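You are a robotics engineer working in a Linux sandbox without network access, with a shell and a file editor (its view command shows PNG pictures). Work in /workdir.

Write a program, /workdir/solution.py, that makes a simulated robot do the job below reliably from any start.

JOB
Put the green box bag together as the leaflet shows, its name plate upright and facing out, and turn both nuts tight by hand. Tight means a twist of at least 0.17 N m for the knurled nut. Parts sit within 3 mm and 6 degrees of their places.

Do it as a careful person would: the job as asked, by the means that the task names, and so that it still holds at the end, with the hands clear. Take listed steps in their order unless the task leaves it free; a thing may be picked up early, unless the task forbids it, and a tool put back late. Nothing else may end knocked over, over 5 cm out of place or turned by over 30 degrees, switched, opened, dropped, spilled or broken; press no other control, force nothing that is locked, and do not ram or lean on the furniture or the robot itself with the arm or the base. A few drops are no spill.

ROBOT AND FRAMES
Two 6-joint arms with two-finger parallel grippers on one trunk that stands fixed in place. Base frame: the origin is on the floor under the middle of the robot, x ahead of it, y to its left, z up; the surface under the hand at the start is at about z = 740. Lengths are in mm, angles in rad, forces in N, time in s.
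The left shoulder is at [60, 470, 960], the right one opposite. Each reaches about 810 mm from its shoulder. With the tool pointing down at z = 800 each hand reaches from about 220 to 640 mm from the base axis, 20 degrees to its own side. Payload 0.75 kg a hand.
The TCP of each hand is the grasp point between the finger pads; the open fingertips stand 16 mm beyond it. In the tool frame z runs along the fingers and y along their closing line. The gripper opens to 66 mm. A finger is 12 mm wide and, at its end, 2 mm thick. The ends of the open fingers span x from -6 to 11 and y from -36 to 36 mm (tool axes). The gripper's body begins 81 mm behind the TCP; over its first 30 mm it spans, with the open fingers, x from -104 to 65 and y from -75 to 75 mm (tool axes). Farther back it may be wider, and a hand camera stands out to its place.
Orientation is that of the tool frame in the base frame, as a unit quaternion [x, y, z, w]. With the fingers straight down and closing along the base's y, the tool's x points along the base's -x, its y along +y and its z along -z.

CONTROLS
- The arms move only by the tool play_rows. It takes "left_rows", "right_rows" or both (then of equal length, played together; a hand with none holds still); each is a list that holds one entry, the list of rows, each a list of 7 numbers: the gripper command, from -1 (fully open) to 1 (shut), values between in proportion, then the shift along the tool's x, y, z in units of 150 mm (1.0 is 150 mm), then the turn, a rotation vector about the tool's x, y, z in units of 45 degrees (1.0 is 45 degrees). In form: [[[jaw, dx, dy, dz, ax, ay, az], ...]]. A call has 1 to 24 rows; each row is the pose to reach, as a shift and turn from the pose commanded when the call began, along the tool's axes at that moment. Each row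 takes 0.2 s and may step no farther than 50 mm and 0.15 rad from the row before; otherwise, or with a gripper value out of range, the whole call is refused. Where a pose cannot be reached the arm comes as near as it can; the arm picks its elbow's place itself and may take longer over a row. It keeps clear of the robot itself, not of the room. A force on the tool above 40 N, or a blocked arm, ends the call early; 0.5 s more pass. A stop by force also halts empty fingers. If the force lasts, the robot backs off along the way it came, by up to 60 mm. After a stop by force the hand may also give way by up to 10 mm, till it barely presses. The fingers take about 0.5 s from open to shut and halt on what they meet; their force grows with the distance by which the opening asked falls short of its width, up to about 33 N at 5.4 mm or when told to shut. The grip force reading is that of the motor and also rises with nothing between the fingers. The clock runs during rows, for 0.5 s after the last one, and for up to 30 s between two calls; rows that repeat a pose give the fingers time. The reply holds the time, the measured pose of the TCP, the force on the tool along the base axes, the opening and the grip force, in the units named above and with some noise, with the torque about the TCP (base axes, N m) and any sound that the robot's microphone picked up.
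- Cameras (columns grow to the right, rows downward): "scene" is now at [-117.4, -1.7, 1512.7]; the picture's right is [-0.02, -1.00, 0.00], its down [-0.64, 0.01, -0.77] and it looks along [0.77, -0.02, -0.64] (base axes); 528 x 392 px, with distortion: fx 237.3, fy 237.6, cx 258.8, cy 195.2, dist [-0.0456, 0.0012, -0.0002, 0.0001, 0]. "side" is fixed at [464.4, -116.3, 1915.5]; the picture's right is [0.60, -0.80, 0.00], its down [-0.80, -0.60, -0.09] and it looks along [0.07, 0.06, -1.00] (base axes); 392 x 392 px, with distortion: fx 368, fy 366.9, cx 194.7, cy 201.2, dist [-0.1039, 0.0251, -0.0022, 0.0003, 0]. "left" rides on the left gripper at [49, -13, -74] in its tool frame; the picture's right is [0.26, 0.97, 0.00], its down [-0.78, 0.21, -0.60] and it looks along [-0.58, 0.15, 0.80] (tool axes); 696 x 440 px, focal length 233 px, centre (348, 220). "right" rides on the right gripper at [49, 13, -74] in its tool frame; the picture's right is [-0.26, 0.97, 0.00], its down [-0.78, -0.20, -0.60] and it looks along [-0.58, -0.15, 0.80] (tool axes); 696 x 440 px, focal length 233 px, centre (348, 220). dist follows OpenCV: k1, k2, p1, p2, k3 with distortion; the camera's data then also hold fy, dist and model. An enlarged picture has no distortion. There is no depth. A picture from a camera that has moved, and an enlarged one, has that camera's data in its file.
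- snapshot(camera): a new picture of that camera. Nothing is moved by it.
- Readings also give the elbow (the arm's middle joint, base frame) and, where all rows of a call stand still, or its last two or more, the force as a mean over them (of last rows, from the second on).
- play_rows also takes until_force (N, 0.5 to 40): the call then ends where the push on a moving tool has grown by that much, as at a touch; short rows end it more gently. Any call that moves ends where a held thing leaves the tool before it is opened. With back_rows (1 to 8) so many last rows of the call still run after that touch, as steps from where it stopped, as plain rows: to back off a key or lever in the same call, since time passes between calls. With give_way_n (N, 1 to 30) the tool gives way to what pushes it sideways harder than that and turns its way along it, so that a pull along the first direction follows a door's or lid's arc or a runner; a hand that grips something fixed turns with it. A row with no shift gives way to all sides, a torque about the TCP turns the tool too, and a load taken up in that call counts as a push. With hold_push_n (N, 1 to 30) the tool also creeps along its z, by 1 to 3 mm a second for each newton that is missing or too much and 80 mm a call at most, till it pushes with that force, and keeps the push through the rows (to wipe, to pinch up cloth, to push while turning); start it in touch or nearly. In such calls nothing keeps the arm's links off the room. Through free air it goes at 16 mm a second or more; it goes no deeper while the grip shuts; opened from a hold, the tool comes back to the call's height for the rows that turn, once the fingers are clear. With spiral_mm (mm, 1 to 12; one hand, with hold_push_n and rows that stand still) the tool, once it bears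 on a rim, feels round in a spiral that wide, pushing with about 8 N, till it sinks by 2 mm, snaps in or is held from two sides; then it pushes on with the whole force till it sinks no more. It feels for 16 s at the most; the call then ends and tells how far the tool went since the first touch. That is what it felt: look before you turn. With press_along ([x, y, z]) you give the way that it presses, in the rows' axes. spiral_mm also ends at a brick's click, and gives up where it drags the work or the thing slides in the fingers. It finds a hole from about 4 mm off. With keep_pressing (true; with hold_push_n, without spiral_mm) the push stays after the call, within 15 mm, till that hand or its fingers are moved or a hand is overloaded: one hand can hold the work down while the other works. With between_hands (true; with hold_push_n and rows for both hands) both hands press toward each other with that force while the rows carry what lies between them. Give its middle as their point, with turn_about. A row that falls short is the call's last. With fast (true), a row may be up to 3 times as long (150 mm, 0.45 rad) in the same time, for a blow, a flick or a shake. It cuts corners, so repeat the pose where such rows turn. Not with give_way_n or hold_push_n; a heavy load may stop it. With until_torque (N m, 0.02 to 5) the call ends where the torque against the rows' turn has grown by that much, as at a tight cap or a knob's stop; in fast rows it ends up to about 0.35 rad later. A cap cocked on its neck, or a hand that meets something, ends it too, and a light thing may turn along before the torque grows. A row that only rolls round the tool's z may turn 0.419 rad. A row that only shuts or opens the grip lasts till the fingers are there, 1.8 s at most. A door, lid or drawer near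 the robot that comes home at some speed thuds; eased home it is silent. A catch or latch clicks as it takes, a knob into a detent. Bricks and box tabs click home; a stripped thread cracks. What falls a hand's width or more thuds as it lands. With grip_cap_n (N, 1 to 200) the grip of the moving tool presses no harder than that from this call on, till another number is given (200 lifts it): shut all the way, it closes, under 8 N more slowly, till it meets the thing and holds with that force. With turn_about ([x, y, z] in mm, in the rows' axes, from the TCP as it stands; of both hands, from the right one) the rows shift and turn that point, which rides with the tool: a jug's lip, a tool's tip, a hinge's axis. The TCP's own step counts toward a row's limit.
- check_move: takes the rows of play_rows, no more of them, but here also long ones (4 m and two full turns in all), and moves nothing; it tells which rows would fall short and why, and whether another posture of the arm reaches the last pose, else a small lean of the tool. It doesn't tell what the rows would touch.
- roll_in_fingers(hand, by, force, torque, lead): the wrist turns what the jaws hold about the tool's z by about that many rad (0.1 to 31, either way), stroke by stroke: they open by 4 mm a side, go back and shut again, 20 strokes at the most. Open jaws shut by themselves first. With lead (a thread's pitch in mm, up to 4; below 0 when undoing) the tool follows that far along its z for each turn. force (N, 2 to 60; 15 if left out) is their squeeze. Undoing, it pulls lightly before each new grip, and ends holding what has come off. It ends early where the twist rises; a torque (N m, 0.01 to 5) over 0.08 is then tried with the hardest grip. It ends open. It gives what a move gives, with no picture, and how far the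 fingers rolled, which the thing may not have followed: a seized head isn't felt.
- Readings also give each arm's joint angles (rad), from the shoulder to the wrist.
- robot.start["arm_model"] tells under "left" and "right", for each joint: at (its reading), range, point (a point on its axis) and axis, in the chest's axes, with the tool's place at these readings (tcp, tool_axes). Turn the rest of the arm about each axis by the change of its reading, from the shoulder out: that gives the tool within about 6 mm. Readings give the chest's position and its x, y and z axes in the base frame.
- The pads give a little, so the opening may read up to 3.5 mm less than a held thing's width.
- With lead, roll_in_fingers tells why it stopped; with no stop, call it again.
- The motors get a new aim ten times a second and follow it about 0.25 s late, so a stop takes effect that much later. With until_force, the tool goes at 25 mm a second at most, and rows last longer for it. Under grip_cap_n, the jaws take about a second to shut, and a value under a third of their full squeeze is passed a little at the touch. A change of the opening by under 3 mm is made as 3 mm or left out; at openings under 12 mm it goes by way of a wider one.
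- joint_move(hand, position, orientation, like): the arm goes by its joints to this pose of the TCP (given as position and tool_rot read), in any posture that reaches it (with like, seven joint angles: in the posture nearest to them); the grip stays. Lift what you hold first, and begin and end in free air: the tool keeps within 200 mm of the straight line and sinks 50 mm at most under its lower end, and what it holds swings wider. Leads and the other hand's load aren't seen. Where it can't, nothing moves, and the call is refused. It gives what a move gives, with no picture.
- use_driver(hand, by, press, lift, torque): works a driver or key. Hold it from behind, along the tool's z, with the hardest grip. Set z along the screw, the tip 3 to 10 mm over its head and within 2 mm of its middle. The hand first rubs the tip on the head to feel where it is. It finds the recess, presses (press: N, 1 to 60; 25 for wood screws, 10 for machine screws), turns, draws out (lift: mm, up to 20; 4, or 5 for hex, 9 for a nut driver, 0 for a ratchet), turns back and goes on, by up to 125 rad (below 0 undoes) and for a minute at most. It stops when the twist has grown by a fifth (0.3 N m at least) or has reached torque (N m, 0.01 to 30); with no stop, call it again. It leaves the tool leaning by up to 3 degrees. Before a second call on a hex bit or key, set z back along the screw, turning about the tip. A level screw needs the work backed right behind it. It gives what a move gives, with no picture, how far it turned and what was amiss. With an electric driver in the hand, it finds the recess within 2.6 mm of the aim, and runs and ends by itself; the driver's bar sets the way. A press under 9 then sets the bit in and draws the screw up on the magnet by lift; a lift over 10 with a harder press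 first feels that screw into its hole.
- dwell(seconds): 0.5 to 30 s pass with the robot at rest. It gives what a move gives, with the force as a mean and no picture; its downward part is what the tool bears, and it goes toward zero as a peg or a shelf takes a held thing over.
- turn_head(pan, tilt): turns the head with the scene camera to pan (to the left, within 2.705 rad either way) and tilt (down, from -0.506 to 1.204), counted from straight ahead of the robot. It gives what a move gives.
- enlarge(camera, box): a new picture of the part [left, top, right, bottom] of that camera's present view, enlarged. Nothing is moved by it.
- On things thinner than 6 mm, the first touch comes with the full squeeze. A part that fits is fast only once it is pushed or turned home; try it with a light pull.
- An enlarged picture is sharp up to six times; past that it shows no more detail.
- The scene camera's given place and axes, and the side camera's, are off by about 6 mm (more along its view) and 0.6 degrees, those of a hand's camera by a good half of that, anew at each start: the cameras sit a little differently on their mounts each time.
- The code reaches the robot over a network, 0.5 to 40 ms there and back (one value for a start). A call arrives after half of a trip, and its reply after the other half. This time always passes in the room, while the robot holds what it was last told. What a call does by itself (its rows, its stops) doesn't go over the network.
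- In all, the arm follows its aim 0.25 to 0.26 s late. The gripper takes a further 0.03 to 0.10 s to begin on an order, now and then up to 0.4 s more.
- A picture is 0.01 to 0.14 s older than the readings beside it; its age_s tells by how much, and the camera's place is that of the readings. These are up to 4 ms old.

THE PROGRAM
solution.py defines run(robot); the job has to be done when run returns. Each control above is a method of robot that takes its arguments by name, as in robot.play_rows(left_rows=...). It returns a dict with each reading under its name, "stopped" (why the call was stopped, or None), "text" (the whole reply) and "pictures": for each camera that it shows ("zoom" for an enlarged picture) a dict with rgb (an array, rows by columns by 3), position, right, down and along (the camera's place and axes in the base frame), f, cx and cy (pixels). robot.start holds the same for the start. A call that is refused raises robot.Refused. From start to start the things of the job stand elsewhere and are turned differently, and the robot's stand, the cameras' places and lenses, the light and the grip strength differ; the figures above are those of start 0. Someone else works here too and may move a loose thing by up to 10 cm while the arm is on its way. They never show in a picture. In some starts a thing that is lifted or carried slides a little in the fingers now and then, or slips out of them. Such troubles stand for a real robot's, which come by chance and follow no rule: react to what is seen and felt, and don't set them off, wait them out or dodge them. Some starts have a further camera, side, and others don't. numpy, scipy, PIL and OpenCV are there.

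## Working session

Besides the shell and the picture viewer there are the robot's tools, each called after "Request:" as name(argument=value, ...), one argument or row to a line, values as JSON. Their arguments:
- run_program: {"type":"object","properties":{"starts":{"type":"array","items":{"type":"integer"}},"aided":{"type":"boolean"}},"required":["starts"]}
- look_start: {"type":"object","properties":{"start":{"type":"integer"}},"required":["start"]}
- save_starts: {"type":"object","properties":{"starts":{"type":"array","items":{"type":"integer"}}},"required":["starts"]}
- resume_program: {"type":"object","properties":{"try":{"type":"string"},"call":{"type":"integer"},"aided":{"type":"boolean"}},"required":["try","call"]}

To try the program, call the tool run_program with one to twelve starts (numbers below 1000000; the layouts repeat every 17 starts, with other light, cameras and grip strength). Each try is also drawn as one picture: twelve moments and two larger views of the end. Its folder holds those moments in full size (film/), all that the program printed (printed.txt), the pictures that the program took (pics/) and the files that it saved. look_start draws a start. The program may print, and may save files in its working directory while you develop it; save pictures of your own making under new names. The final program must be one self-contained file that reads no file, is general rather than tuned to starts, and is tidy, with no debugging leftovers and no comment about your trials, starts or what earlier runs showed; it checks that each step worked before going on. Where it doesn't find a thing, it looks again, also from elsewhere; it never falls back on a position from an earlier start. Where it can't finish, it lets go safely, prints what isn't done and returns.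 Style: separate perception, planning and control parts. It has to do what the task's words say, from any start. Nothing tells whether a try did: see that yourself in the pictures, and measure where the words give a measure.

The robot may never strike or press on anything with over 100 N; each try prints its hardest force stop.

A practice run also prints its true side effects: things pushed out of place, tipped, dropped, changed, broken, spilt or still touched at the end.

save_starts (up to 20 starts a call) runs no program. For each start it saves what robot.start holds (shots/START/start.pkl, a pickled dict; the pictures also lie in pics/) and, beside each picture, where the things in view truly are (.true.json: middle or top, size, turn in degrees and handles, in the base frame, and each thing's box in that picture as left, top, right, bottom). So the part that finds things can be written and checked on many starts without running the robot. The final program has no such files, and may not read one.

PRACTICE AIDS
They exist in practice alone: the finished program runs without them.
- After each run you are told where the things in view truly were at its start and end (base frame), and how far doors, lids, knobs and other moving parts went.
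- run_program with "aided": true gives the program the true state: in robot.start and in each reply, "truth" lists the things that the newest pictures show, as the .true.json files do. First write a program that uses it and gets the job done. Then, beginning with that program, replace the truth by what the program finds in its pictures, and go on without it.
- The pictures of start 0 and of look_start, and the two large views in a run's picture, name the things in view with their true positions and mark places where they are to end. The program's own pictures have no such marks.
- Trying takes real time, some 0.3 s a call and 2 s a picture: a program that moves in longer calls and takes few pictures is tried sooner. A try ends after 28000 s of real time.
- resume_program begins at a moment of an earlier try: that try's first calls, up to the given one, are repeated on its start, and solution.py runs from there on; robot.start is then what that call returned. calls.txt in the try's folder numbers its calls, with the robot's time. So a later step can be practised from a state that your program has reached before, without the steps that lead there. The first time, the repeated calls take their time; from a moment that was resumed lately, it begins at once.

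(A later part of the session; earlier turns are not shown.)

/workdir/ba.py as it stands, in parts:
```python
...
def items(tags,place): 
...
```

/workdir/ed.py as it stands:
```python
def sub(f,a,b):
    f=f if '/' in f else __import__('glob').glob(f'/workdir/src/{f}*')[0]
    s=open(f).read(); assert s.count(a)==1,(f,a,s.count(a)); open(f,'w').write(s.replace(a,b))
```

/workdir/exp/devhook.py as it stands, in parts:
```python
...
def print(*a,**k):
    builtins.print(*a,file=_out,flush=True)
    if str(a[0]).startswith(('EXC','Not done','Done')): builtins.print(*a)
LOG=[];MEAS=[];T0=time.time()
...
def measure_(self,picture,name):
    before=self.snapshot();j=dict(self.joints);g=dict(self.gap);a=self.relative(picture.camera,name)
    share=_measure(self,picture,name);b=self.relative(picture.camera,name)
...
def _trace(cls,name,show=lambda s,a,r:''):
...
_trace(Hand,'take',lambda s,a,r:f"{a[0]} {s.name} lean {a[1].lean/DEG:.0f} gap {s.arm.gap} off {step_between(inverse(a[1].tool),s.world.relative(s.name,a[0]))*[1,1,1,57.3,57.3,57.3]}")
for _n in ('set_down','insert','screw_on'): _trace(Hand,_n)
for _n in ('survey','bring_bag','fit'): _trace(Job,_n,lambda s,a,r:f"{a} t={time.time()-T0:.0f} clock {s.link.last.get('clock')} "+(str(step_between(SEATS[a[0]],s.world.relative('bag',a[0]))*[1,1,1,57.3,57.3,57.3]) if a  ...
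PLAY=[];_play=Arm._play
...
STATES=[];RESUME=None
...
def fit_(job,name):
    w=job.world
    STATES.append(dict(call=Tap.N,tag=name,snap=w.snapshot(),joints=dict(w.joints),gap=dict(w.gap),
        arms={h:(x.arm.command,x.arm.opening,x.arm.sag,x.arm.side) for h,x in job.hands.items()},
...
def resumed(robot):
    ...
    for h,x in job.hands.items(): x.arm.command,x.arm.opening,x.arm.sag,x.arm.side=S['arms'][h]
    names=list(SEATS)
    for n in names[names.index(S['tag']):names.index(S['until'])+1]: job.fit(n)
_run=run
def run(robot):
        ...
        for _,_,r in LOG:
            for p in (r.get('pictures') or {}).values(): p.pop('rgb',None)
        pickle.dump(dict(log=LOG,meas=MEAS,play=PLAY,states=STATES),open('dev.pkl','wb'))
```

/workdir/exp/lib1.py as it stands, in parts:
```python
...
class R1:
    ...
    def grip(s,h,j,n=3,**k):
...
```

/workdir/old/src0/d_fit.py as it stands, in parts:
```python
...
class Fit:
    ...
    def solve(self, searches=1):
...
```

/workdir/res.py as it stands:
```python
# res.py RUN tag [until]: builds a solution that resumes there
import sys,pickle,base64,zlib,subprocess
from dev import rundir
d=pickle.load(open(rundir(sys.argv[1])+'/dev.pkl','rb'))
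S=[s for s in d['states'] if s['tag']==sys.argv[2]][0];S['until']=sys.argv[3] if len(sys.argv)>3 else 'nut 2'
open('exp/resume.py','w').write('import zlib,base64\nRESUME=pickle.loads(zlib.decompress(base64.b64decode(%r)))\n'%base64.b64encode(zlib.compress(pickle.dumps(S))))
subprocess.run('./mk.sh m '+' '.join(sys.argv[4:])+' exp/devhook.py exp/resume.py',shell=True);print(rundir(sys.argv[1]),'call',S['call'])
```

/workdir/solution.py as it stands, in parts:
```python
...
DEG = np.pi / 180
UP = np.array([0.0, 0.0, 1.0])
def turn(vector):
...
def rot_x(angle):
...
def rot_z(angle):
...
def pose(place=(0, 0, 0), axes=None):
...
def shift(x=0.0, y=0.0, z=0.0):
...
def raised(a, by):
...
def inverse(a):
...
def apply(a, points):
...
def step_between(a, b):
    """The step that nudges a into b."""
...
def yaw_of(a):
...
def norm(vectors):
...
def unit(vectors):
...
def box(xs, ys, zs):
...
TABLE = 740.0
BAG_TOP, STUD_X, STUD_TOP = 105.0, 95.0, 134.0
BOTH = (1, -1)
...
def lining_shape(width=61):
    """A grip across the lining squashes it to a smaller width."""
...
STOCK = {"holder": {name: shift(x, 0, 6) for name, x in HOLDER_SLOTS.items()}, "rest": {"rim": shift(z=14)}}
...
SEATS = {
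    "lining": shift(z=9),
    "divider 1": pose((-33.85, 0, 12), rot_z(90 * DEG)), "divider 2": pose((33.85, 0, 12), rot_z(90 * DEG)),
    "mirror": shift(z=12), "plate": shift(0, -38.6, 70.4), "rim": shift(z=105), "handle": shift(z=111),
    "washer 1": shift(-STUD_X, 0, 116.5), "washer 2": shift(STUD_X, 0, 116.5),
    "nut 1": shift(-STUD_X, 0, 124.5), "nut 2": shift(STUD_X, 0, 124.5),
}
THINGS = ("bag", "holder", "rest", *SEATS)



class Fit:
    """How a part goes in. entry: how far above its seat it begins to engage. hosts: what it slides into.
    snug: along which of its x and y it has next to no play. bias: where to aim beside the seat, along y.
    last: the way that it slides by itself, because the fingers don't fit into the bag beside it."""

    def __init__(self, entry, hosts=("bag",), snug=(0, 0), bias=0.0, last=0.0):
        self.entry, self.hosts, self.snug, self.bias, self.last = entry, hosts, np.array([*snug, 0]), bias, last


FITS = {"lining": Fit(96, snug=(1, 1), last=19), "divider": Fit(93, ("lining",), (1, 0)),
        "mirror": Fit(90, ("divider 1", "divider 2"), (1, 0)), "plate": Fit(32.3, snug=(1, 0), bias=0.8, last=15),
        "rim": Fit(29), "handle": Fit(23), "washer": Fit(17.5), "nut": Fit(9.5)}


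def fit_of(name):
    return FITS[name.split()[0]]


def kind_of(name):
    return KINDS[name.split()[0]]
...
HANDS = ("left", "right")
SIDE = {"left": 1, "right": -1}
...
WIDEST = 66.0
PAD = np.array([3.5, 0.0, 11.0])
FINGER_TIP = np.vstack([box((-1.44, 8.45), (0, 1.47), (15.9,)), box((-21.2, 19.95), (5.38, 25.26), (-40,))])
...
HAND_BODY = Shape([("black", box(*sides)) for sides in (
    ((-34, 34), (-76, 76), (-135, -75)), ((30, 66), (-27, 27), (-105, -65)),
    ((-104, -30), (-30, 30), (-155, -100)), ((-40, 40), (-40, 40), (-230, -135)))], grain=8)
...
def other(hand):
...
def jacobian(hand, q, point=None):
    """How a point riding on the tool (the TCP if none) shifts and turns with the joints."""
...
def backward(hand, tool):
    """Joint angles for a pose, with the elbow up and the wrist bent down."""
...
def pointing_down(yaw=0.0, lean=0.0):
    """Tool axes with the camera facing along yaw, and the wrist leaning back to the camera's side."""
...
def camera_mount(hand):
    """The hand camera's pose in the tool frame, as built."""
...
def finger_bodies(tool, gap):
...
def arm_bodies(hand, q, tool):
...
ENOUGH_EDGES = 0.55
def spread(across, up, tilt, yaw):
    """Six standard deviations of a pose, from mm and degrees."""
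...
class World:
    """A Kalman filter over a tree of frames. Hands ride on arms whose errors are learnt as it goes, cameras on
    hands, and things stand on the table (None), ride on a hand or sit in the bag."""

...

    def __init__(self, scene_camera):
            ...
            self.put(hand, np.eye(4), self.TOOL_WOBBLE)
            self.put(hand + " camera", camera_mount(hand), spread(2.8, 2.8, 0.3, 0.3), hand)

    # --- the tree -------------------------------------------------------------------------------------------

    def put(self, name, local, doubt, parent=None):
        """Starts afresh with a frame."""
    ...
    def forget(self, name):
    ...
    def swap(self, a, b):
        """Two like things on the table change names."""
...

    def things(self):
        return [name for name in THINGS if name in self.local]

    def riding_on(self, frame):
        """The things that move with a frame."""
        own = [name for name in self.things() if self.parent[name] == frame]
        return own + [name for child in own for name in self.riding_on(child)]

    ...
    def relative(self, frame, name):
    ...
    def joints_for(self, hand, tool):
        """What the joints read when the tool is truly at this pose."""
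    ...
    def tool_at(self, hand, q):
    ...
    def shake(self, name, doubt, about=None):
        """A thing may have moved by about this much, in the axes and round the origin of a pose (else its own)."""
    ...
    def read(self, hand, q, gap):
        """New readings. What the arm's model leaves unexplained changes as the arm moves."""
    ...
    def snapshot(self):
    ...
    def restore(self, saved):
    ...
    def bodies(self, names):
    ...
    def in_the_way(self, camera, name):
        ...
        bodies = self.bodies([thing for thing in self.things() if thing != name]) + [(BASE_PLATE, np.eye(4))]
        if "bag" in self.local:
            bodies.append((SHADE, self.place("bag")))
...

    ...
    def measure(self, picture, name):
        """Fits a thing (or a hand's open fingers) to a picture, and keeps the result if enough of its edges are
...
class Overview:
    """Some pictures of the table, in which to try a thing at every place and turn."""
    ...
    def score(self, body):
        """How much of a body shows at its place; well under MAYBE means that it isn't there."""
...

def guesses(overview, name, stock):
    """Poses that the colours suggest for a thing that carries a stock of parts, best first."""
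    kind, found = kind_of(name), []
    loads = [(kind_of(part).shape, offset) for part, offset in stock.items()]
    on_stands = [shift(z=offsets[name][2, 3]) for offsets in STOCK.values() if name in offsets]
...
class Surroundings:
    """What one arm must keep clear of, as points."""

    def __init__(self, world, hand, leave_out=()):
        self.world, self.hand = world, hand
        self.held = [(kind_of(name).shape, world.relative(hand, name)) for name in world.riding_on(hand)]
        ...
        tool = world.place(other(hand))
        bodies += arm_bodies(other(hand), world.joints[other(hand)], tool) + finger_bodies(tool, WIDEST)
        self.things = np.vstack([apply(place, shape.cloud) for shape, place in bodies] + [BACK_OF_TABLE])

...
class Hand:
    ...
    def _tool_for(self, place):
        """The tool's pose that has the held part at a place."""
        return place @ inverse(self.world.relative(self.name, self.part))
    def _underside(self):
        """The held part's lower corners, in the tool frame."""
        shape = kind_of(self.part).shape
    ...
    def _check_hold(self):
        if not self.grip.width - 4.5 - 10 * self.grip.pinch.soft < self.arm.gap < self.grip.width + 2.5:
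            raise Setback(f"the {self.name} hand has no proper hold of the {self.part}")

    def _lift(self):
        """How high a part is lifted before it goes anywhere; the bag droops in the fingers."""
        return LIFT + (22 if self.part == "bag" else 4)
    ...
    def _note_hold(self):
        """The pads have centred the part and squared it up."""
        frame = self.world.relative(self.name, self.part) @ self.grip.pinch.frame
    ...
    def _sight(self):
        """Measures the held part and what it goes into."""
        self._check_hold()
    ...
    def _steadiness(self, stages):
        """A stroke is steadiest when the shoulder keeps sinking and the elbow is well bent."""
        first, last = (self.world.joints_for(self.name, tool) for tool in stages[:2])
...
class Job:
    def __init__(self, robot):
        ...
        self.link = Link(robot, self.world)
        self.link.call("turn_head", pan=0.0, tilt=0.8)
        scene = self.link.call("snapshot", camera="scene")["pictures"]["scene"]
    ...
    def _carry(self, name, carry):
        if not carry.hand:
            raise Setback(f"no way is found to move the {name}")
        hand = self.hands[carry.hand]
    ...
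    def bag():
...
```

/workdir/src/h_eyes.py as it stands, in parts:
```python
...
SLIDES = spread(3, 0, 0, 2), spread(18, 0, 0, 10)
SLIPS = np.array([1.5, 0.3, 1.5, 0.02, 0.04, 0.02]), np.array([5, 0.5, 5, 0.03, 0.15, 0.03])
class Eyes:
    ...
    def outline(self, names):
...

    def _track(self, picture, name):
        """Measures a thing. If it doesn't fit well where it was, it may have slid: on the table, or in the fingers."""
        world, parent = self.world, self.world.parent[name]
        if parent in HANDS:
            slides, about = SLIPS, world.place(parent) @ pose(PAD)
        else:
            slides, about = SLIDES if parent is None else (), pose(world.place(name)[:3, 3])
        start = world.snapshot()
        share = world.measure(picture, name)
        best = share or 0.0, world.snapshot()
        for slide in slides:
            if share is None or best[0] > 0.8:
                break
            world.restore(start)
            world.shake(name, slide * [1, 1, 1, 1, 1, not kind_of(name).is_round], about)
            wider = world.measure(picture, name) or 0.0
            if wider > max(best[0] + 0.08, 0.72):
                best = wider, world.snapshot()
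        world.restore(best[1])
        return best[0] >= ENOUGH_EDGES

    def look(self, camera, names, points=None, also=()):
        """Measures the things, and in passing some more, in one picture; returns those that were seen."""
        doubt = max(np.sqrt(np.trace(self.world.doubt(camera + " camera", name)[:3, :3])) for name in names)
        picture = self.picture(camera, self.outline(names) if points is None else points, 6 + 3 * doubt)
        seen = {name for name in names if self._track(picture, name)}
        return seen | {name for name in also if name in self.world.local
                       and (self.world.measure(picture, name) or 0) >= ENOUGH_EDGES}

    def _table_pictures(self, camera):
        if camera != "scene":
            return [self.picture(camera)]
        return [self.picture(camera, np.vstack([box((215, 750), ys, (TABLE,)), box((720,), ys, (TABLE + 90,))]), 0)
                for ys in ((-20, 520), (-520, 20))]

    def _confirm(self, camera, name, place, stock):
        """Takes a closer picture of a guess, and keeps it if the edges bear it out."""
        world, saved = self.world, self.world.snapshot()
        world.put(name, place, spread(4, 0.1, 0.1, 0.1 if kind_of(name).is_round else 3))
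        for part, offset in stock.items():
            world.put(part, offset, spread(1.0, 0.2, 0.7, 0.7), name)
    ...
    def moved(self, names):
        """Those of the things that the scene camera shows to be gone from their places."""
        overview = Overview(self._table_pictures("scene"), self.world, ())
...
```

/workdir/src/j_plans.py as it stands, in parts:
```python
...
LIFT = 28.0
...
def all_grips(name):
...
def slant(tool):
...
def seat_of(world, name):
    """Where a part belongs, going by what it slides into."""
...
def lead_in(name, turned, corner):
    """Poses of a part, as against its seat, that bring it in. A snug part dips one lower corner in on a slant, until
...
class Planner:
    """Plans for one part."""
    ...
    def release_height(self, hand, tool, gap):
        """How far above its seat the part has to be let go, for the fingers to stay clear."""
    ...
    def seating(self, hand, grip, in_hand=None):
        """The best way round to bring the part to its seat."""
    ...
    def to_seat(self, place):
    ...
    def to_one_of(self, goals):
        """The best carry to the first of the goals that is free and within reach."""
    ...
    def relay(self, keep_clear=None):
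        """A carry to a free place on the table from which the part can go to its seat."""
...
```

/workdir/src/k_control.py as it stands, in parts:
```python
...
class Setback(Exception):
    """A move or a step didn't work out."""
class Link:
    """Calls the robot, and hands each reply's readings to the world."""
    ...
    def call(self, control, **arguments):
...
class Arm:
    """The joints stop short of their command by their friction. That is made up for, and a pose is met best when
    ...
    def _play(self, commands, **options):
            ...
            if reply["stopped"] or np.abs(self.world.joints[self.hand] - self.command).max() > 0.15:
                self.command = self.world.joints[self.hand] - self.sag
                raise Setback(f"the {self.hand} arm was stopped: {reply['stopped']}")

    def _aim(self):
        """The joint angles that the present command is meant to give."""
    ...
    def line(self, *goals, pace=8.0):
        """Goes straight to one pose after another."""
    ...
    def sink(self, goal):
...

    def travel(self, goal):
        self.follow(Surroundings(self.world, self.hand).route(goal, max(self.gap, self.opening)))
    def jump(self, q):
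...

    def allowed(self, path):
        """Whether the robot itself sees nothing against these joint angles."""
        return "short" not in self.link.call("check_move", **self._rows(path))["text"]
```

```bash
cd /workdir && cp -r src old/src_021 && python3 - <<'E'
from ed import sub
# ---------- parts
sub('c','''    "washer 1": shift(-STUD_X, 0, 116.5), "washer 2": shift(STUD_X, 0, 116.5),
    "nut 1": shift(-STUD_X, 0, 124.5), "nut 2": shift(STUD_X, 0, 124.5),
}
THINGS = ("bag", "holder", "rest", *SEATS)


''','''    "washer 1": shift(-STUD_X, 0, 117), "washer 2": shift(STUD_X, 0, 117),
    "nut 1": shift(-STUD_X, 0, 125), "nut 2": shift(STUD_X, 0, 125),
}
THINGS = ("bag", *STOCK, *SEATS)
THREAD_PITCH = 1.0

''')
sub('c','''    last: the way that it slides by itself, because the fingers don't fit into the bag beside it."""

    def __init__(self, entry, hosts=("bag",), snug=(0, 0), bias=0.0, last=0.0):
        self.entry, self.hosts, self.snug, self.bias, self.last = entry, hosts, np.array([*snug, 0]), bias, last


FITS = {"lining": Fit(96, snug=(1, 1), last=19), "divider": Fit(93, ("lining",), (1, 0)),
        "mirror": Fit(90, ("divider 1", "divider 2"), (1, 0)), "plate": Fit(32.3, snug=(1, 0), bias=0.8, last=15),
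        "rim": Fit(29), "handle": Fit(23), "washer": Fit(17.5), "nut": Fit(9.5)}
''','''    last: the way that it slides by itself, because the fingers don't fit into the bag beside it.
    top: where to press if it sticks."""

    def __init__(self, entry, top, hosts=("bag",), snug=(0, 0), bias=0.0, last=0.0):
        self.entry, self.top, self.hosts = entry, top, hosts
        self.snug, self.bias, self.last = np.array([*snug, 0]), bias, last


FITS = {
    "lining": Fit(96, (0, 29, 96), snug=(1, 1), last=19),
    "divider": Fit(93, (0, 0, 90), ("lining",), (1, 0)),
    "mirror": Fit(90, (0, 0, 88), ("divider 1", "divider 2"), (1, 0)),
    "plate": Fit(32.3, (0, 0, 32), snug=(1, 0), bias=0.8, last=15),
    "rim": Fit(29, (0, 31, 6)), "handle": Fit(23, (0, 0, 73)), "washer": Fit(17, (0, 9, 8)), "nut": Fit(9, (0, 0, 23)),
}
''')
# ---------- world
sub('f','''    hands, and things stand on the table (None), ride on a hand or sit in the bag."""''',
'''    hands, and things stand on the table (None), ride on a hand, or sit on a stand or in the bag."""''')
sub('f','''            self.put(hand + " camera", camera_mount(hand), spread(2.8, 2.8, 0.3, 0.3), hand)
''','''            self.put(hand + " camera", camera_mount(hand), spread(2.8, 2.8, 0.3, 0.3), hand)
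        for stand, stock in STOCK.items():
            for part, offset in stock.items():
                self.put(part, offset, spread(1.0, 0.2, 0.7, 0.7), stand)
''')
sub('f','''    def things(self):
        return [name for name in THINGS if name in self.local]
''','''    def knows(self, name):
        return name is None or (name in self.local and self.knows(self.parent[name]))

    def things(self):
        return [name for name in THINGS if self.knows(name)]

    def load_of(self, name):
        """The parts that a thing carries, and where; also while its own place isn't known."""
        return {part: self.local[part] for part in SEATS if part in self.local and self.parent[part] == name}

    def in_bag(self, name):
        return name in self.load_of("bag")
''')
sub('f','''        own = [name for name in self.things() if self.parent[name] == frame]''','''        own = [name for name in THINGS if name in self.local and self.parent[name] == frame]''')
sub('f','if "bag" in self.local:','if self.knows("bag"):')
# ---------- search
sub('g','''def guesses(overview, name, stock):
    """Poses that the colours suggest for a thing that carries a stock of parts, best first."""
    kind, found = kind_of(name), []
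    loads = [(kind_of(part).shape, offset) for part, offset in stock.items()]''','''def guesses(overview, name, load):
    """Poses that the colours suggest for a thing that carries a load of parts, best first."""
    kind, found = kind_of(name), []
    loads = [(kind_of(part).shape, offset) for part, offset in load.items()
             if name != "bag" or part in ("rim", "handle")]''')
# ---------- eyes
s=open('src/h_eyes.py').read()
s=s[:s.index('    def _track(')]+'''    def _track(self, picture, name):
        """Measures a thing. If it doesn't fit well where it was, it may have slid: on the table, or in the fingers."""
        world, parent = self.world, self.world.parent[name]
        if parent in HANDS:
            slides, about = SLIPS, world.place(parent) @ pose(PAD)
        else:
            slides, about = () if parent == "bag" else SLIDES, pose(world.place(name)[:3, 3])
        start = world.snapshot()
        share = world.measure(picture, name)
        best = share or 0.0, world.snapshot()
        for slide in slides:
            if share is None or best[0] > 0.8:
                break
            world.restore(start)
            world.shake(parent if parent in STOCK else name, slide * [1, 1, 1, 1, 1, not kind_of(name).is_round], about)
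            wider = world.measure(picture, name) or 0.0
            if wider > max(best[0] + 0.08, 0.72):
                best = wider, world.snapshot()
        world.restore(best[1])
        return best[0] >= ENOUGH_EDGES

    def look(self, camera, names, points=None, also=()):
        """Measures the things, and in passing some more, in one picture; returns those that were seen."""
        doubt = max(np.sqrt(np.trace(self.world.doubt(camera + " camera", name)[:3, :3])) for name in names)
        picture = self.picture(camera, self.outline(names) if points is None else points, 6 + 3 * doubt)
        seen = {name for name in names if self._track(picture, name)}
        return seen | {name for name in also if (self.world.measure(picture, name) or 0) >= ENOUGH_EDGES}

    def _confirm(self, camera, name, place):
        """Takes a closer picture of a guess, and keeps it if the edges bear it out."""
        world, saved = self.world, self.world.snapshot()
        world.put(name, place, spread(4, 0.1, 0.1, 0.1 if kind_of(name).is_round else 3))
        telling = list(world.load_of(name)) if name in STOCK else []
        if self.look(camera, [*telling, name]) & set(telling or [name]):
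            return True
        world.restore(saved)
        return False

    def _search(self, camera, pictures):
        """Searches some pictures of the table for all that isn't known."""
        world = self.world
        for name in THINGS:
            if not world.knows(name) and not world.in_bag(name):
                overview = Overview(pictures, world, world.things())
                any(self._confirm(camera, name, place) for _, place in guesses(overview, name, world.load_of(name)))

    def _gone(self, pictures, name):
        others = [thing for thing in self.world.things() if thing not in (name, *self.world.load_of(name))]
        return Overview(pictures, self.world, others).score(self.world.bodies([name])[0]) < 0.22

    def review_table(self):
        """Looks over the table with the scene camera, and searches for what has moved or is missing."""
        world = self.world
        pictures = [self.picture("scene", np.vstack([box((215, 750), ys, (TABLE,)), box((720,), ys, (TABLE + 90,))]), 0)
                    for ys in ((-20, 520), (-520, 20))]
        gone = [name for name in world.things() if world.parent[name] in (None, *STOCK) and self._gone(pictures, name)]
        for name in {world.parent[name] or name for name in gone}:
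            world.forget(name)
        self._search("scene", pictures)

    def look_about(self, hand):
        """Measures all that a hand's camera shows, which also teaches the arm's errors, and searches for the rest."""
        picture = self.picture(hand)
        for name in [hand, *self.world.things()]:
            if name not in STOCK:
                self.world.measure(picture, name)
        self._search(hand, [picture])
'''
open('src/h_eyes.py','w').write(s)
# ---------- planning
sub('i','''    def __init__(self, world, hand, leave_out=()):
        self.world, self.hand = world, hand''','''    def __init__(self, world, hand, leave_out=(), other_rolls=(0.0,)):
        self.world, self.hand = world, hand''')
sub('i','''        bodies += arm_bodies(other(hand), world.joints[other(hand)], tool) + finger_bodies(tool, WIDEST)
''','''        bodies += arm_bodies(other(hand), world.joints[other(hand)], tool)[1:] + finger_bodies(tool, WIDEST)
        bodies += [(HAND_BODY, tool @ pose(axes=rot_z(roll))) for roll in other_rolls]
''')
open('src/j_plans.py','a').write('''

def pressing_pose(world, hand, name, spots):
    """The best pose in which a hand's shut fingertips touch one of some spots on a part, clear of the other hand
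    however that rolls; and its cost."""
    around = Surroundings(world, hand, [name, "bag"], np.arange(12) * 30 * DEG)
    tips = pose(-FINGER_TIP[:4].mean(0) * [1, 0, 1])
    tools = [pose(spot, rot_x(-SIDE[hand] * lean) @ pointing_down(yaw)) @ tips for spot in apply(world.place(name), spots)
             for lean in np.r_[0:21:10] * DEG for yaw in np.arange(12) * 30 * DEG]
    costs = [around.cost(raised(tool, 5), 0, 3.0) + slant(tool) for tool in tools]
    return min(costs), tools[np.argmin(costs)]
''')
# ---------- arm
sub('k','''                self.command = self.world.joints[self.hand] - self.sag
                raise''','''                self.command = self.world.joints[self.hand]
                raise''')
sub('k','''    def travel(self, goal):''','''    def rise(self, by, pace=8.0):
        self.line(raised(self.world.tool_at(self.hand, self._aim()), by), pace=pace)

    def press(self, force, level):
        """Sinks in small steps until the tool is down at a level and pushes with a force; tells whether it does."""
        for _ in range(25):
            push = self.link.last[self.hand + "_ft_force"][2]
            if push > force * (1 if self.tool[2, 3] < level + 2.5 else 2.5):
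                return True
            self.rise(-1.5, 1.5)
        return False

    def roll(self, angle, sink=0.0, step=0.14, **options):
        """Turns the tool about its own axis, sinking a little on the way; tells whether it got all the way round."""
        change = np.linalg.solve(jacobian(self.hand, self._aim()), [0, 0, -sink, 0, 0, 0])
        change[5] -= SIDE[self.hand] * angle
        count = int(abs(angle) / step) + 1
        commands = self.command + np.outer(np.arange(1, count + 1) / count, change)
        slack = (self.world.joints[self.hand] - self.command) * [1, 1, 1, 1, 1, 0]
        try:
            for part in np.array_split(commands, int(abs(angle) / 2.9) + 1):
                self._play(part, **options)
        except Setback:
            self._play([self.command - slack])
            return False
        return True

    def travel(self, goal):''')
s=open('src/k_control.py').read()
s=s[:s.index('\n    def allowed(')]
open('src/k_control.py','w').write(s)
E
cat > src/l_hands.py <<'E'


# =============================================================================
# Control: what a hand does with a part
# =============================================================================

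HOME = {hand: backward(hand, pose((200, 620 * side, 1050), pointing_down(0.3 * side))) for hand, side in SIDE.items()}
GENTLE_GRIP, TURNING_GRIP, FULL_GRIP = 9, 15, 200


class Hand:
    def __init__(self, link, world, eyes, name):
        self.link, self.world, self.eyes, self.name = link, world, eyes, name
        self.arm, self.part, self.grip = Arm(link, world, name), None, None

    def at_home(self):
        return np.abs(self.world.joints[self.name] - HOME[self.name]).max() < 0.1

    def park(self):
        if not self.at_home():
            self.arm.travel(self.world.tool_at(self.name, HOME[self.name]))
            self.arm.jump(HOME[self.name])

    def tool_for(self, place):
        """The tool's pose that has the held part at a place."""
        return place @ inverse(self.world.relative(self.name, self.part))

    def underside(self):
        """The held part's lower corners, in the tool frame."""
        shape = kind_of(self.part).shape
        return apply(self.world.relative(self.name, self.part), box(*zip(shape.low[:2], shape.high[:2]), (0,)))

    def see(self, name, also=()):
        if name not in self.eyes.look(self.name, [name], also=also):
            raise Setback(f"the {self.name} hand doesn't see the {name}")

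    def holds(self, grip):
        return grip.width - 4.5 - 10 * grip.pinch.soft < self.arm.gap < grip.width + 2.5 and self.arm.gap > 1

    def check_hold(self):
        if not self.holds(self.grip):
            raise Setback(f"the {self.name} hand has no proper hold of the {self.part}")

    def _lift(self):
        """How high a part is lifted before it goes anywhere; the bag droops in the fingers."""
        return LIFT + (22 if self.part == "bag" else 4)

    def _check_load(self):
        self.check_hold()
        if self.part != "bag":
            self.see(self.part)

    def _note_hold(self):
        """The pads have centred the part and squared it up."""
        frame = self.world.relative(self.name, self.part) @ self.grip.pinch.frame
        across = frame[:3, 1] * np.sign(frame[1, 1])
        squared = pose(frame[:3, 3] * [1, 0, 1], turn(np.cross(across, Y)) @ frame[:3, :3])
        self.world.put(self.part, squared @ inverse(self.grip.pinch.frame), np.full(6, 1e-3), self.name)
        self.world.shake(self.part, np.array([1.2, 0.4, 1.0, 0.015, 0.025, 0.015]), self.arm.tool @ pose(PAD))
        if self.grip.pinch.soft:
            self.world.shapes[self.part] = lining_shape(round(2 * self.arm.gap + 2) / 2)

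    def take(self, part, grip):
        world, arm = self.world, self.arm

        def tool(height=0.0):
            return raised(world.place(part) @ grip.tool, height)

        shape = kind_of(part).shape
        depth = apply(world.place(part), shape.points)[:, 2].max() - apply(tool(), FINGER_TIP)[:, 2].min()
        planned = world.place(part)
        arm.open_to(WIDEST)
        arm.travel(tool(depth + 25))
        self.see(part)
        if norm(step_between(planned, world.place(part))[:3]) > 12:
            raise Setback(f"the {part} has been moved")
        arm.open_to(grip.opening)
        for _ in range(3):
            arm.settle(tool(depth + 4), FINGER_TIP[:4], -UP, 0.8)
            self.see(part)
            miss = arm.miss(tool(depth + 4), FINGER_TIP[:4], -UP)[0]
            if miss < 1.2:
                break
        if miss > 3:
            raise Setback(f"the {self.name} hand doesn't get to the {part}")
        arm.sink(tool())
        arm.shut(GENTLE_GRIP if grip.pinch.soft else FULL_GRIP)
        self.part, self.grip = part, grip
        self.check_hold()
        self._note_hold()
        arm.line(raised(tool(), self._lift()), pace=6)
        self._check_load()

    def release(self, opening):
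        self.arm.open_to(opening)
        self.world.shapes[self.part], self.part = kind_of(self.part).shape, None

    def withdraw(self, part):
        """Rises until the fingers are clear of a part."""
        top = apply(self.world.place(part), kind_of(part).shape.points)[:, 2].max()
        tips = apply(self.arm.tool, FINGER_TIP)[:, 2].min()
        self.arm.line(raised(self.arm.tool, max(top - tips, 0) + 20))
        self.arm.open_to(WIDEST)

    def set_down(self, goal):
        part = self.part
        self.arm.travel(self.tool_for(raised(goal, self._lift())))
        self._check_load()
        self.arm.settle(self.tool_for(raised(goal, self._lift() - 25)), self.underside(), -UP, 2.0, tries=4)
        self.arm.line(self.tool_for(raised(goal, -1.5)), pace=3)
        place = self.world.place(part)
        self.release(self.grip.parting)
        self.world.put(part, pose((*place[:2, 3], TABLE), rot_z(yaw_of(place))), spread(2.5, 0.1, 0.1, 1.5))
        self.withdraw(part)
        self.eyes.look(self.name, [part])

    def press_on(self, part, spots, force):
        """Presses on a part with shut fingertips, and stays there."""
        cost, tool = pressing_pose(self.world, self.name, part, spots)
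        if cost == np.inf:
            raise Setback(f"the {self.name} hand has no room to press on the {part}")
        self.arm.shut(GENTLE_GRIP)
        self.arm.travel(raised(tool, 45))
        self.arm.settle(raised(tool, 25), FINGER_TIP[:4], -UP, 1.0, tries=5)
        self.arm.sink(raised(tool, 3))
        if not self.arm.press(force, tool[2, 3]):
            raise Setback(f"the {self.name} hand doesn't meet the {part}")

    def back_off(self):
        """After a setback: gets clear of things. A part that has left the fingers counts as lost."""
        if self.part and not self.holds(self.grip):
            self.world.forget(self.part)
            self.release(min(self.arm.gap + 12, WIDEST))
        elif not self.part and self.arm.opening == 0 and self.arm.gap > 3:
            self.arm.open_to(self.arm.gap + 12)
        if not self.at_home():
            self.park()
        if not self.part:
            self.arm.open_to(WIDEST)


# =============================================================================
# Control: putting a part in
# =============================================================================

class Insertion:
    """Brings the part that a hand holds to its seat."""

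    def __init__(self, hand):
        self.hand, self.arm, self.world, self.eyes = hand, hand.arm, hand.world, hand.eyes
        self.part, self.fit, self.turned = hand.part, fit_of(hand.part), np.eye(4)

    def tool(self, height):
        return self.hand.tool_for(raised(seat_of(self.world, self.part), height) @ self.turned)

    def height(self):
        """How far the held part is above its seat."""
        return apply(inverse(seat_of(self.world, self.part)) @ self.arm.tool, self.hand.underside())[:, 2].mean()

    def sight(self):
        """Measures the held part and what it goes into."""
        self.hand.check_hold()
        shape = kind_of(self.part).shape
        mouth = apply(raised(seat_of(self.world, self.part), self.fit.entry),
                      box(*zip(shape.low[:2] - 15, shape.high[:2] + 15), (0,)))
        points = np.vstack([self.eyes.outline([self.part]), mouth])
        names = list(dict.fromkeys(["bag", *self.fit.hosts, self.part]))
        seen = self.eyes.look("scene", names, points) | self.eyes.look(self.hand.name, names, points)
        if not {self.part, "bag"} <= seen:
            raise Setback(f"the {self.part} and the bag are not both in sight")

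    def line_up(self, stages):
        """Brings the held part to the first of some tool poses by sight, coming in toward the second."""
        for _ in range(4):
            start, end = stages()[:2]
            along = unit(step_between(start, end)[:3])
            self.arm.settle(start, self.hand.underside(), along, 0.6)
            self.sight()
            across, short = self.arm.miss(stages()[0], self.hand.underside(), along)
            if across < 0.9 and short < 1.6:
                break
        if across > 3:
            raise Setback(f"the {self.part} can't be lined up with its place")

    def after_touch(self):
        self.world.shake("bag", spread(0.8, 0, 0, 0.3))
        self.world.shake(self.part, np.array([0.3, 0.1, 0.3, 0.005, 0.015, 0.005]), self.arm.tool @ pose(PAD))

    def _stages(self, corner):
        seat = seat_of(self.world, self.part)
        return [self.hand.tool_for(seat @ stage) for stage in lead_in(self.part, self.turned, corner)]

    def _steadiness(self, corner):
        """A stroke is steadiest when the shoulder keeps sinking and the elbow is well bent."""
        first, last = (self.world.joints_for(self.hand.name, tool) for tool in self._stages(corner)[:2])
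        return min(last[1] - first[1], 0.005) / 0.01 + 2 * min(first[2], 1.0)

    def _sinks_to(self, tool, pace, slack):
        self.arm.line(tool, pace=pace)
        corners = self.hand.underside()
        return (apply(self.arm.tool, corners) - apply(tool, corners))[:, 2].mean() < slack

    def _engage(self):
        """Brings the part a little way in; tells whether it went."""
        corner = max(box(BOTH, BOTH, (0,))[:, :2], key=self._steadiness)
        self.line_up(lambda: self._stages(corner))
        went = all(self._sinks_to(tool, 1.5, 4.0) for tool in self._stages(corner)[1:])
        self.after_touch()
        if went:
            self.sight()
        return went and self.height() < lead_in(self.part, self.turned, corner)[-1][2, 3] + 4.5

    def _slide_home(self):
        """Takes the part down as far as the fingers have room; tells whether it went."""
        last = Planner(self.world, self.part).release_height(self.hand.name, self.tool(0), self.hand.grip.parting)
        last = self.fit.entry / 3 if last is None else last
        heights = np.arange(last, max(self.fit.entry - 25, last + 1), 22)[::-1]
        return all(self._sinks_to(self.tool(height), 5, 6.0) for height in heights)

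    def run(self):
        hand, planner = self.hand, Planner(self.world, self.part)
        carry = planner.seating(hand.name, hand.grip, self.world.relative(self.part, hand.name))
        carry = carry if carry.hand else planner.seating(hand.name, hand.grip)
        if not carry.hand:
            raise Setback(f"the {hand.name} hand can't bring the {self.part} to its place")
        self.turned = carry.goal
        self.arm.travel(self.tool(self.fit.entry + 20))
        for _ in range(4):
            self.sight()
            if self._engage() and self._slide_home():
                hand.release(hand.grip.parting)
                self.world.put(self.part, SEATS[self.part], spread(0.7, 1.5, 0.7, 0.5), "bag")
                return hand.withdraw(self.part)
            self.after_touch()
            self.arm.line(self.tool(self.fit.entry + 15))
        raise Setback(f"the {self.part} doesn't go in")


# =============================================================================
# Control: the nuts
# =============================================================================

STROKE, NUT_OPENING = 5.6, 37.0
STROKE_SINKS = THREAD_PITCH * STROKE / (2 * np.pi)
SNUG, TIGHT = 0.08, 0.32  # N m; the reading includes the wrist's own friction


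def wound_back(world, hand, tool):
    """The turn about the upright that puts the wrist, with the tool pointing down, at the start of a stroke."""
    return pose(axes=rot_z(STROKE / 2 - SIDE[hand] * world.joints_for(hand, tool)[5]))


class ThreadStart(Insertion):
    """Sets the nut that a hand holds on its stud, and gives it its first turn."""

    def _takes(self):
        self.line_up(lambda: [self.tool(self.fit.entry + 3), self.tool(0)])
        self.arm.line(self.tool(self.fit.entry - 4), pace=1.5)
        turned = self.height() < self.fit.entry - 0.3 and self.arm.roll(STROKE, STROKE_SINKS, until_torque=SNUG)
        self.after_touch()
        self.sight()
        return turned and self.height() < self.fit.entry - 1.3

    def run(self):
        self.turned = wound_back(self.world, self.hand.name, self.tool(0))
        self.arm.travel(self.tool(self.fit.entry + 20))
        for _ in range(3):
            self.sight()
            if self._takes():
                height = self.height()
                self.arm.rise(3)
                self.hand.release(NUT_OPENING)
                return self.world.put(self.part, raised(SEATS[self.part], height), spread(0.3, 1, 0.3, 0.1), "bag")
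            self.arm.roll(self.arm.rolled_to(-STROKE / 2), -STROKE_SINKS)
            self.arm.line(self.tool(self.fit.entry + 15))
        raise Setback(f"the thread doesn't take the {self.part}")


class Tightening:
    """Runs a nut down and turns it tight, while the other hand keeps the bag from turning along."""

    def __init__(self, hand, helper, nut):
        self.hand, self.helper, self.nut, self.arm, self.world = hand, helper, nut, hand.arm, hand.world
        self.grip = next(grip for grip in all_grips(nut) if grip.lean == 0)

    def _tool(self):
        place = self.world.place(self.nut)
        return place @ wound_back(self.world, self.hand.name, place @ self.grip.tool) @ self.grip.tool

    def _take_anew(self, force):
        """Opens, winds the wrist back, and takes the nut by its knurl."""
        self.arm.open_to(NUT_OPENING)
        self.arm.roll(self.arm.rolled_to(-STROKE / 2), step=0.41)
        self.world.shake("bag", spread(1.0, 0, 0, 0.4))
        self.world.shake(self.nut, spread(0, 0.5, 0, 0))
        for _ in range(3):
            self.hand.see(self.nut, also=["handle", "rim"])
            across, short = self.arm.miss(self._tool(), PAD[None], -UP)
            if across < 2.2 and short < 2.0:
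                break
            self.arm.line(raised(self._tool(), 8))
            self.arm.sink(self._tool())
        self.arm.shut(force)
        if not self.hand.holds(self.grip):
            raise Setback(f"the {self.hand.name} hand has no proper hold of the {self.nut}")

    def _turn_tight(self):
        """Turns on in small steps; tells whether the twist got to be enough."""
        twists = [0.0]
        while len(twists) < 30 and np.mean(twists[-2:]) < TIGHT:
            self.arm.roll(0.035)
            twists.append(self.hand.link.last[self.hand.name + "_moment"][2])
        return np.mean(twists[-2:]) >= TIGHT

    def _is_down(self):
        return self.world.local[self.nut][2, 3] < SEATS[self.nut][2, 3] + 2.5

    def run(self):
        if self.hand.at_home():
            self.arm.travel(raised(self._tool(), 45))
            self.hand.see(self.nut)
            self.arm.open_to(NUT_OPENING)
            self.arm.settle(raised(self._tool(), 22), FINGER_TIP[:4], -UP, 1.0)
            self.arm.sink(self._tool())
        far_end = -np.sign(SEATS[self.nut][0, 3] * self.world.local["rim"][0, 0])
        self.helper.press_on("rim", box(far_end * np.array([80, 95]), (-30, 30), (6,)), 7.0)
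        for _ in range(14):
            self._take_anew(TURNING_GRIP)
            if self.arm.roll(STROKE, STROKE_SINKS, until_torque=SNUG):
                self.world.local[self.nut] = raised(self.world.local[self.nut], -STROKE_SINKS)
                continue
            self._take_anew(FULL_GRIP)
            if self._is_down() and self._turn_tight():
                self.arm.open_to(NUT_OPENING)
                self.hand.withdraw(self.nut)
                self.helper.arm.rise(50)
                return self.helper.arm.open_to(WIDEST)
        raise Setback(f"the {self.nut} doesn't get tight")
E
cat > src/m_job.py <<'E'


# =============================================================================
# The job
# =============================================================================

WORK_PLACE = pose((264, 12, TABLE), rot_z(-90 * DEG))
VIEWS = (((300, 230, 1040), -35), ((420, 300, 1020), -85), ((330, 90, 1020), 10))
ATTEMPTS = 6


def in_work_place(name, place):
    points = apply(inverse(WORK_PLACE) @ place, kind_of(name).shape.cloud)
    return (np.abs(points[:, :2]) < (165, 95)).all(1).any()


class Job:
    def __init__(self, robot):
        self.world = World(np.eye(4))
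        self.link = Link(robot, self.world)
        self.link.call("turn_head", pan=0.0, tilt=0.8)
        scene = self.link.call("snapshot", camera="scene")["pictures"]["scene"]
        self.eyes = Eyes(self.link, self.world, dict(robot.start["pictures"], scene=scene))
        self.world.put("scene camera", self.eyes.whole["scene"].given, spread(6, 6, 0.6, 0.6))
        self.hands = {name: Hand(self.link, self.world, self.eyes, name) for name in HANDS}
        self.tried = []

    # --- finding things -------------------------------------------------------------------------------------

    def look_round(self, wanted=None):
        """Looks at the table from above with each free hand, until a wanted thing is found."""
        for hand in self.hands.values():
            side = SIDE[hand.name]
            for place, yaw in VIEWS:
                if not hand.part and not (wanted and self.world.knows(wanted)):
                    hand.arm.travel(pose(np.multiply(place, (1, side, 1)), pointing_down(side * yaw * DEG, 10 * DEG)))
                    self.eyes.look_about(hand.name)
            hand.park()

    def survey(self):
        for hand in self.hands.values():
            hand.arm.jump(HOME[hand.name])
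        self.eyes.review_table()
        self.look_round()

    def locate(self, name):
        """Brings the whole table up to date, and makes sure of the bag and of one part."""
        world = self.world
        self.eyes.review_table()
        for wanted in ("bag", name):
            if not world.knows(wanted):
                self.look_round(wanted)
            if not world.knows(wanted):
                raise Setback(f"the {wanted} isn't found")
        twin = name.replace("1", "2")
        if name != twin and all(world.knows(one) and world.parent[one] is None for one in (name, twin)):
            if world.place(name)[1, 3] < world.place(twin)[1, 3]:
                world.swap(name, twin)

    # --- moving things --------------------------------------------------------------------------------------

    def _holder_of(self, name):
        return next((hand for hand in self.hands.values() if hand.part == name), None)

    def _take(self, name, carry):
        if not carry.hand:
            raise Setback(f"no way is found to move the {name}")
        self.tried.append((carry.hand, carry.grip))
        self.hands[carry.hand].take(name, carry.grip)
        self.tried.clear()
        return self.hands[carry.hand]

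    def _planner(self, name):
        """A grip that has failed twice isn't tried again."""
        return Planner(self.world, name, [one for one in self.tried if self.tried.count(one) > 1])

    def _move(self, name, carry):
        hand = self._take(name, carry)
        hand.set_down(carry.goal)
        hand.park()

    def bring_bag(self):
        """Clears the place where both arms reach well, and sets the bag there."""
        world = self.world
        self.locate("bag")
        if self._holder_of("bag"):
            self._holder_of("bag").set_down(WORK_PLACE)
            return self.clear_hands()
        off = step_between(world.place("bag"), WORK_PLACE)
        if norm(off[:3]) < 25 and abs(off[5]) < 8 * DEG:
            return
        for name in world.things():
            if name in SEATS and not world.in_bag(name) and in_work_place(name, world.place(name)):
                planner, saved = self._planner(name), world.snapshot()
                world.local["bag"] = WORK_PLACE
                carry = planner.relay(in_work_place)
                world.restore(saved)
                self._move(name, carry)
        self._move("bag", self._planner("bag").to_one_of([WORK_PLACE]))

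    def pick_up(self, name):
        """Takes a part in a grip that can seat it, if need be by way of another place on the table."""
        carry = self._planner(name).to_seat(self.world.place(name))
        if not carry.hand:
            self._move(name, self._planner(name).relay())
            carry = self._planner(name).to_seat(self.world.place(name))
        return self._take(name, carry)

    def clear_hands(self):
        for hand in self.hands.values():
            hand.back_off()

    # --- the steps ------------------------------------------------------------------------------------------

    def _height_in_bag(self, name, camera):
        """How far above its seat a camera shows a part, or None if it doesn't show it there."""
        seen = self.eyes.look(camera, ["bag", name], None if camera == "scene" else self.eyes.outline([name]))
        return self.world.local[name][2, 3] - SEATS[name][2, 3] if name in seen else None

    def check_seated(self, name, hand):
        """Makes sure that a part is down in its seat, and presses it there if it sticks."""
        world = self.world
        for _ in range(3):
            near = None if hand.at_home() else self._height_in_bag(name, hand.name)
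            hand.park()
            height = self._height_in_bag(name, "scene")
            if height is None and near is None:
                world.shake(name, spread(0.5, 9, 2, 0))
                height = self._height_in_bag(name, "scene")
            height = near if height is None else height
            if height is None:
                world.forget(name)
                raise Setback(f"the {name} isn't in its place")
            if height < 2.8:
                return
            hand.press_on(name, [fit_of(name).top], 12.0)
            world.put(name, SEATS[name], spread(0.7, 1.5, 0.7, 0.5), "bag")
            hand.withdraw(name)
        raise Setback(f"the {name} sticks above its place")

    def fit(self, name):
        self.locate(name)
        hand = self._holder_of(name)
        if not self.world.in_bag(name):
            hand = hand or self.pick_up(name)
            (ThreadStart if name.startswith("nut") else Insertion)(hand).run()
        hand = hand or self.hands["left" if seat_of(self.world, name)[1, 3] > 0 else "right"]
        if name.startswith("nut"):
            helper = self.hands[other(hand.name)]
            Tightening(hand, helper, name).run()
            helper.park()
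        self.check_seated(name, hand)

    def persist(self, step, *arguments):
        for attempt in range(ATTEMPTS):
            try:
                if attempt:
                    self.clear_hands()
                return step(*arguments)
            except Setback as setback:
                print(f"Setback: {setback}")
        raise Setback("no attempts are left")

    def run(self):
        self.persist(self.survey)
        self.persist(self.bring_bag)
        for name in SEATS:
            self.persist(self.fit, name)


def run(robot):
    Job(robot).run()
E
python3 - <<'E'
from ed import sub
sub('k','''    def roll(self, angle''','''    def rolled_to(self, angle):
        """The roll that brings the wrist to an angle from the middle of its range."""
        return angle + SIDE[self.hand] * self.command[5]

    def roll(self, angle''')
s=open('exp/devhook.py').read()
a=s.index("for _n in ('set_down'");b=s.index('PLAY=[]')
s=s[:a]+'''for _n in ('set_down','press_on'): _trace(Hand,_n,lambda s,a,r:f"{s.name} F {s.link.last[s.name+'_ft_force']}")
_trace(Insertion,'_engage',lambda s,a,r:f"{r} height {s.height():.1f}")
_trace(Insertion,'_sinks_to',lambda s,a,r:f"{r} {np.array(s.arm.miss(a[0],s.hand.underside(),-UP))} Fz {s.hand.link.last[s.hand.name+'_ft_force'][2]}")
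_trace(ThreadStart,'_takes',lambda s,a,r:f"{r} height {s.height():.1f}")
_trace(Tightening,'_take_anew',lambda s,a,r:f"nut {s.world.local[s.nut][2,3]-125:.1f} in hand {s.world.relative(s.hand.name,s.nut)[:3,3]} gap {s.arm.gap} bag {s.world.place('bag')[:2,3]} {yaw_of(s.world.place('bag'))/DEG:.1f} helper {s.hand.link.last[s.helper.name+'_ft_force']}")
_trace(Tightening,'_turn_tight',lambda s,a,r:f"{r} "+' '.join(f"{x[2][s.hand.name+'_moment'][2]:.2f}/{(x[2][s.hand.name+'_joint angles'][6]-p['commands'][-1][5])*1000*SIDE[s.hand.name]:.0f}" for p in PLAY[::-1][:[q['by'] for q in PLAY[::-1]].index('shut')][::-1] for x in [LOG[p['call']]]))
_trace(Job,'_height_in_bag',lambda s,a,r:f"{a[1]} {r if r is None else round(r,1)}")
_score=Overview.score;SC=[]
def score_(s,b): r=_score(s,b);SC.append(r);return r
Overview.score=score_
_gone=Eyes._gone
def gone_(s,p,n): r=_gone(s,p,n);SC[-1]=f"{n[:2]}{SC[-1]*100:.0f}";return r
Eyes._gone=gone_
def _sc(s,a,r):
    t=' '.join(SC);SC.clear();return t+f" unknown {[n for n in THINGS if not s.world.knows(n)]}"
_trace(Eyes,'review_table',_sc)
for _n in ('survey','bring_bag','fit'): _trace(Job,_n,lambda s,a,r:f"{a} t={time.time()-T0:.0f} clock {s.link.last.get('clock')} "+(str(step_between(SEATS[a[0]],s.world.relative('bag',a[0]))*[1,1,1,57.3,57.3,57.3]) if a else ''))
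'''+s[b:]
s=s.replace("('EXC','Not done','Done')","('EXC','Not done','Done','Setback')")
s=s.replace("job.fit(n)\n_run","job.persist(job.fit,n)\n_run").replace("    names=list(SEATS)\n","    names=list(SEATS);job.tried=[]\n")
s=s.replace("    STATES.append(dict(call","    if not any(x.part for x in job.hands.values()): STATES.append(dict(call")
open('exp/devhook.py','w').write(s)
E
cat > exp/strip.py <<'E'

_tt=Tightening._turn_tight
def _turn_tight(self):
    r=_tt(self)
    if self.nut=='nut 2':
        for k in range(40):
            self.arm.roll(0.05)
        self.world.shake("bag", spread(3, 0, 0, 2));self.hand.eyes.look("scene",["bag"]);print('bag yaw',yaw_of(self.world.place('bag'))/DEG)
    return r
Tightening._turn_tight=_turn_tight
E
python3 res.py 019 "nut 1" "nut 2" exp/strip.py; python3 -m pyflakes solution.py 2>&1 | head
```

```text
/workdir/runs/019_start5 call 425
python3.13: No module named pyflakes
```

Request:
resume_program(
  try="019_start5",
  call=425,
)

```text
start 5: the program ran to its end; ended at 1581 s after 489 calls; force stops 0; side effects: none; picture: runs/022_start5/film.png
truly, at the start (base frame, mm): bag lining middle [608.0, 251.0, 788.0], turned 93.0 degrees; divider middle [469.0, 488.0, 791.0], turned -82.0 degrees; divider middle [478.0, 421.0, 791.0], turned -82.0 degrees; mirror panel middle [488.0, 350.0, 790.0], turned -82.0 degrees; name plate middle [497.0, 282.0, 762.0], turned -82.0 degrees; bag rim middle [485.0, -254.0, 757.0], turned -107.0 degrees; bag handle middle [618.0, -158.0, 776.0], turned -79.0 degrees; leather washer middle [685.0, -225.0, 744.0], turned -77.0 degrees; leather washer middle [557.0, -4.0, 744.0], turned -163.0 degrees; knurled nut middle [481.0, 215.0, 751.0], turned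 162.0 degrees; knurled nut middle [328.0, 242.0, 751.0], turned -159.0 degrees; box bag middle [466.0, 50.0, 807.0], turned -90.0 degrees; panel holder middle [483.0, 387.0, 752.0], turned -82.0 degrees
truly, at the end (base frame, mm): bag lining middle [254.0, 59.0, 796.0], turned -114.0 degrees; divider middle [267.0, 89.0, 798.0], turned -24.0 degrees; divider middle [240.0, 27.0, 798.0], turned -24.0 degrees; mirror panel middle [254.0, 58.0, 797.0], turned -114.0 degrees; name plate middle [219.0, 73.0, 825.0], turned -114.0 degrees; bag rim middle [255.0, 57.0, 847.0], turned 66.0 degrees; bag handle middle [255.0, 57.0, 886.0], turned 66.0 degrees; leather washer middle [216.0, -30.0, 860.0], turned 97.0 degrees; leather washer middle [292.0, 144.0, 860.0], turned 61.0 degrees; knurled nut middle [216.0, -29.0, 875.0], turned -64.0 degrees; knurled nut middle [292.0, 145.0, 876.0], turned 146.0 degrees; box bag middle [251.0, 59.0, 807.0], turned -114.0 degrees; rim rest middle [484.0, -254.0, 747.0], turned -107.0 degrees
Setback: the right hand has no room to press on the rim
Setback: the right hand doesn't see the nut 2
Setback: the right hand doesn't see the nut 2
Setback: the right hand doesn't see the nut 2
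Setback: the right hand doesn't see the nut 2
Setback: the right hand doesn't see the nut 2
EXC Setback('no attempts are left') ['run:2215', 'resumed:2212', 'persist:2111']
```

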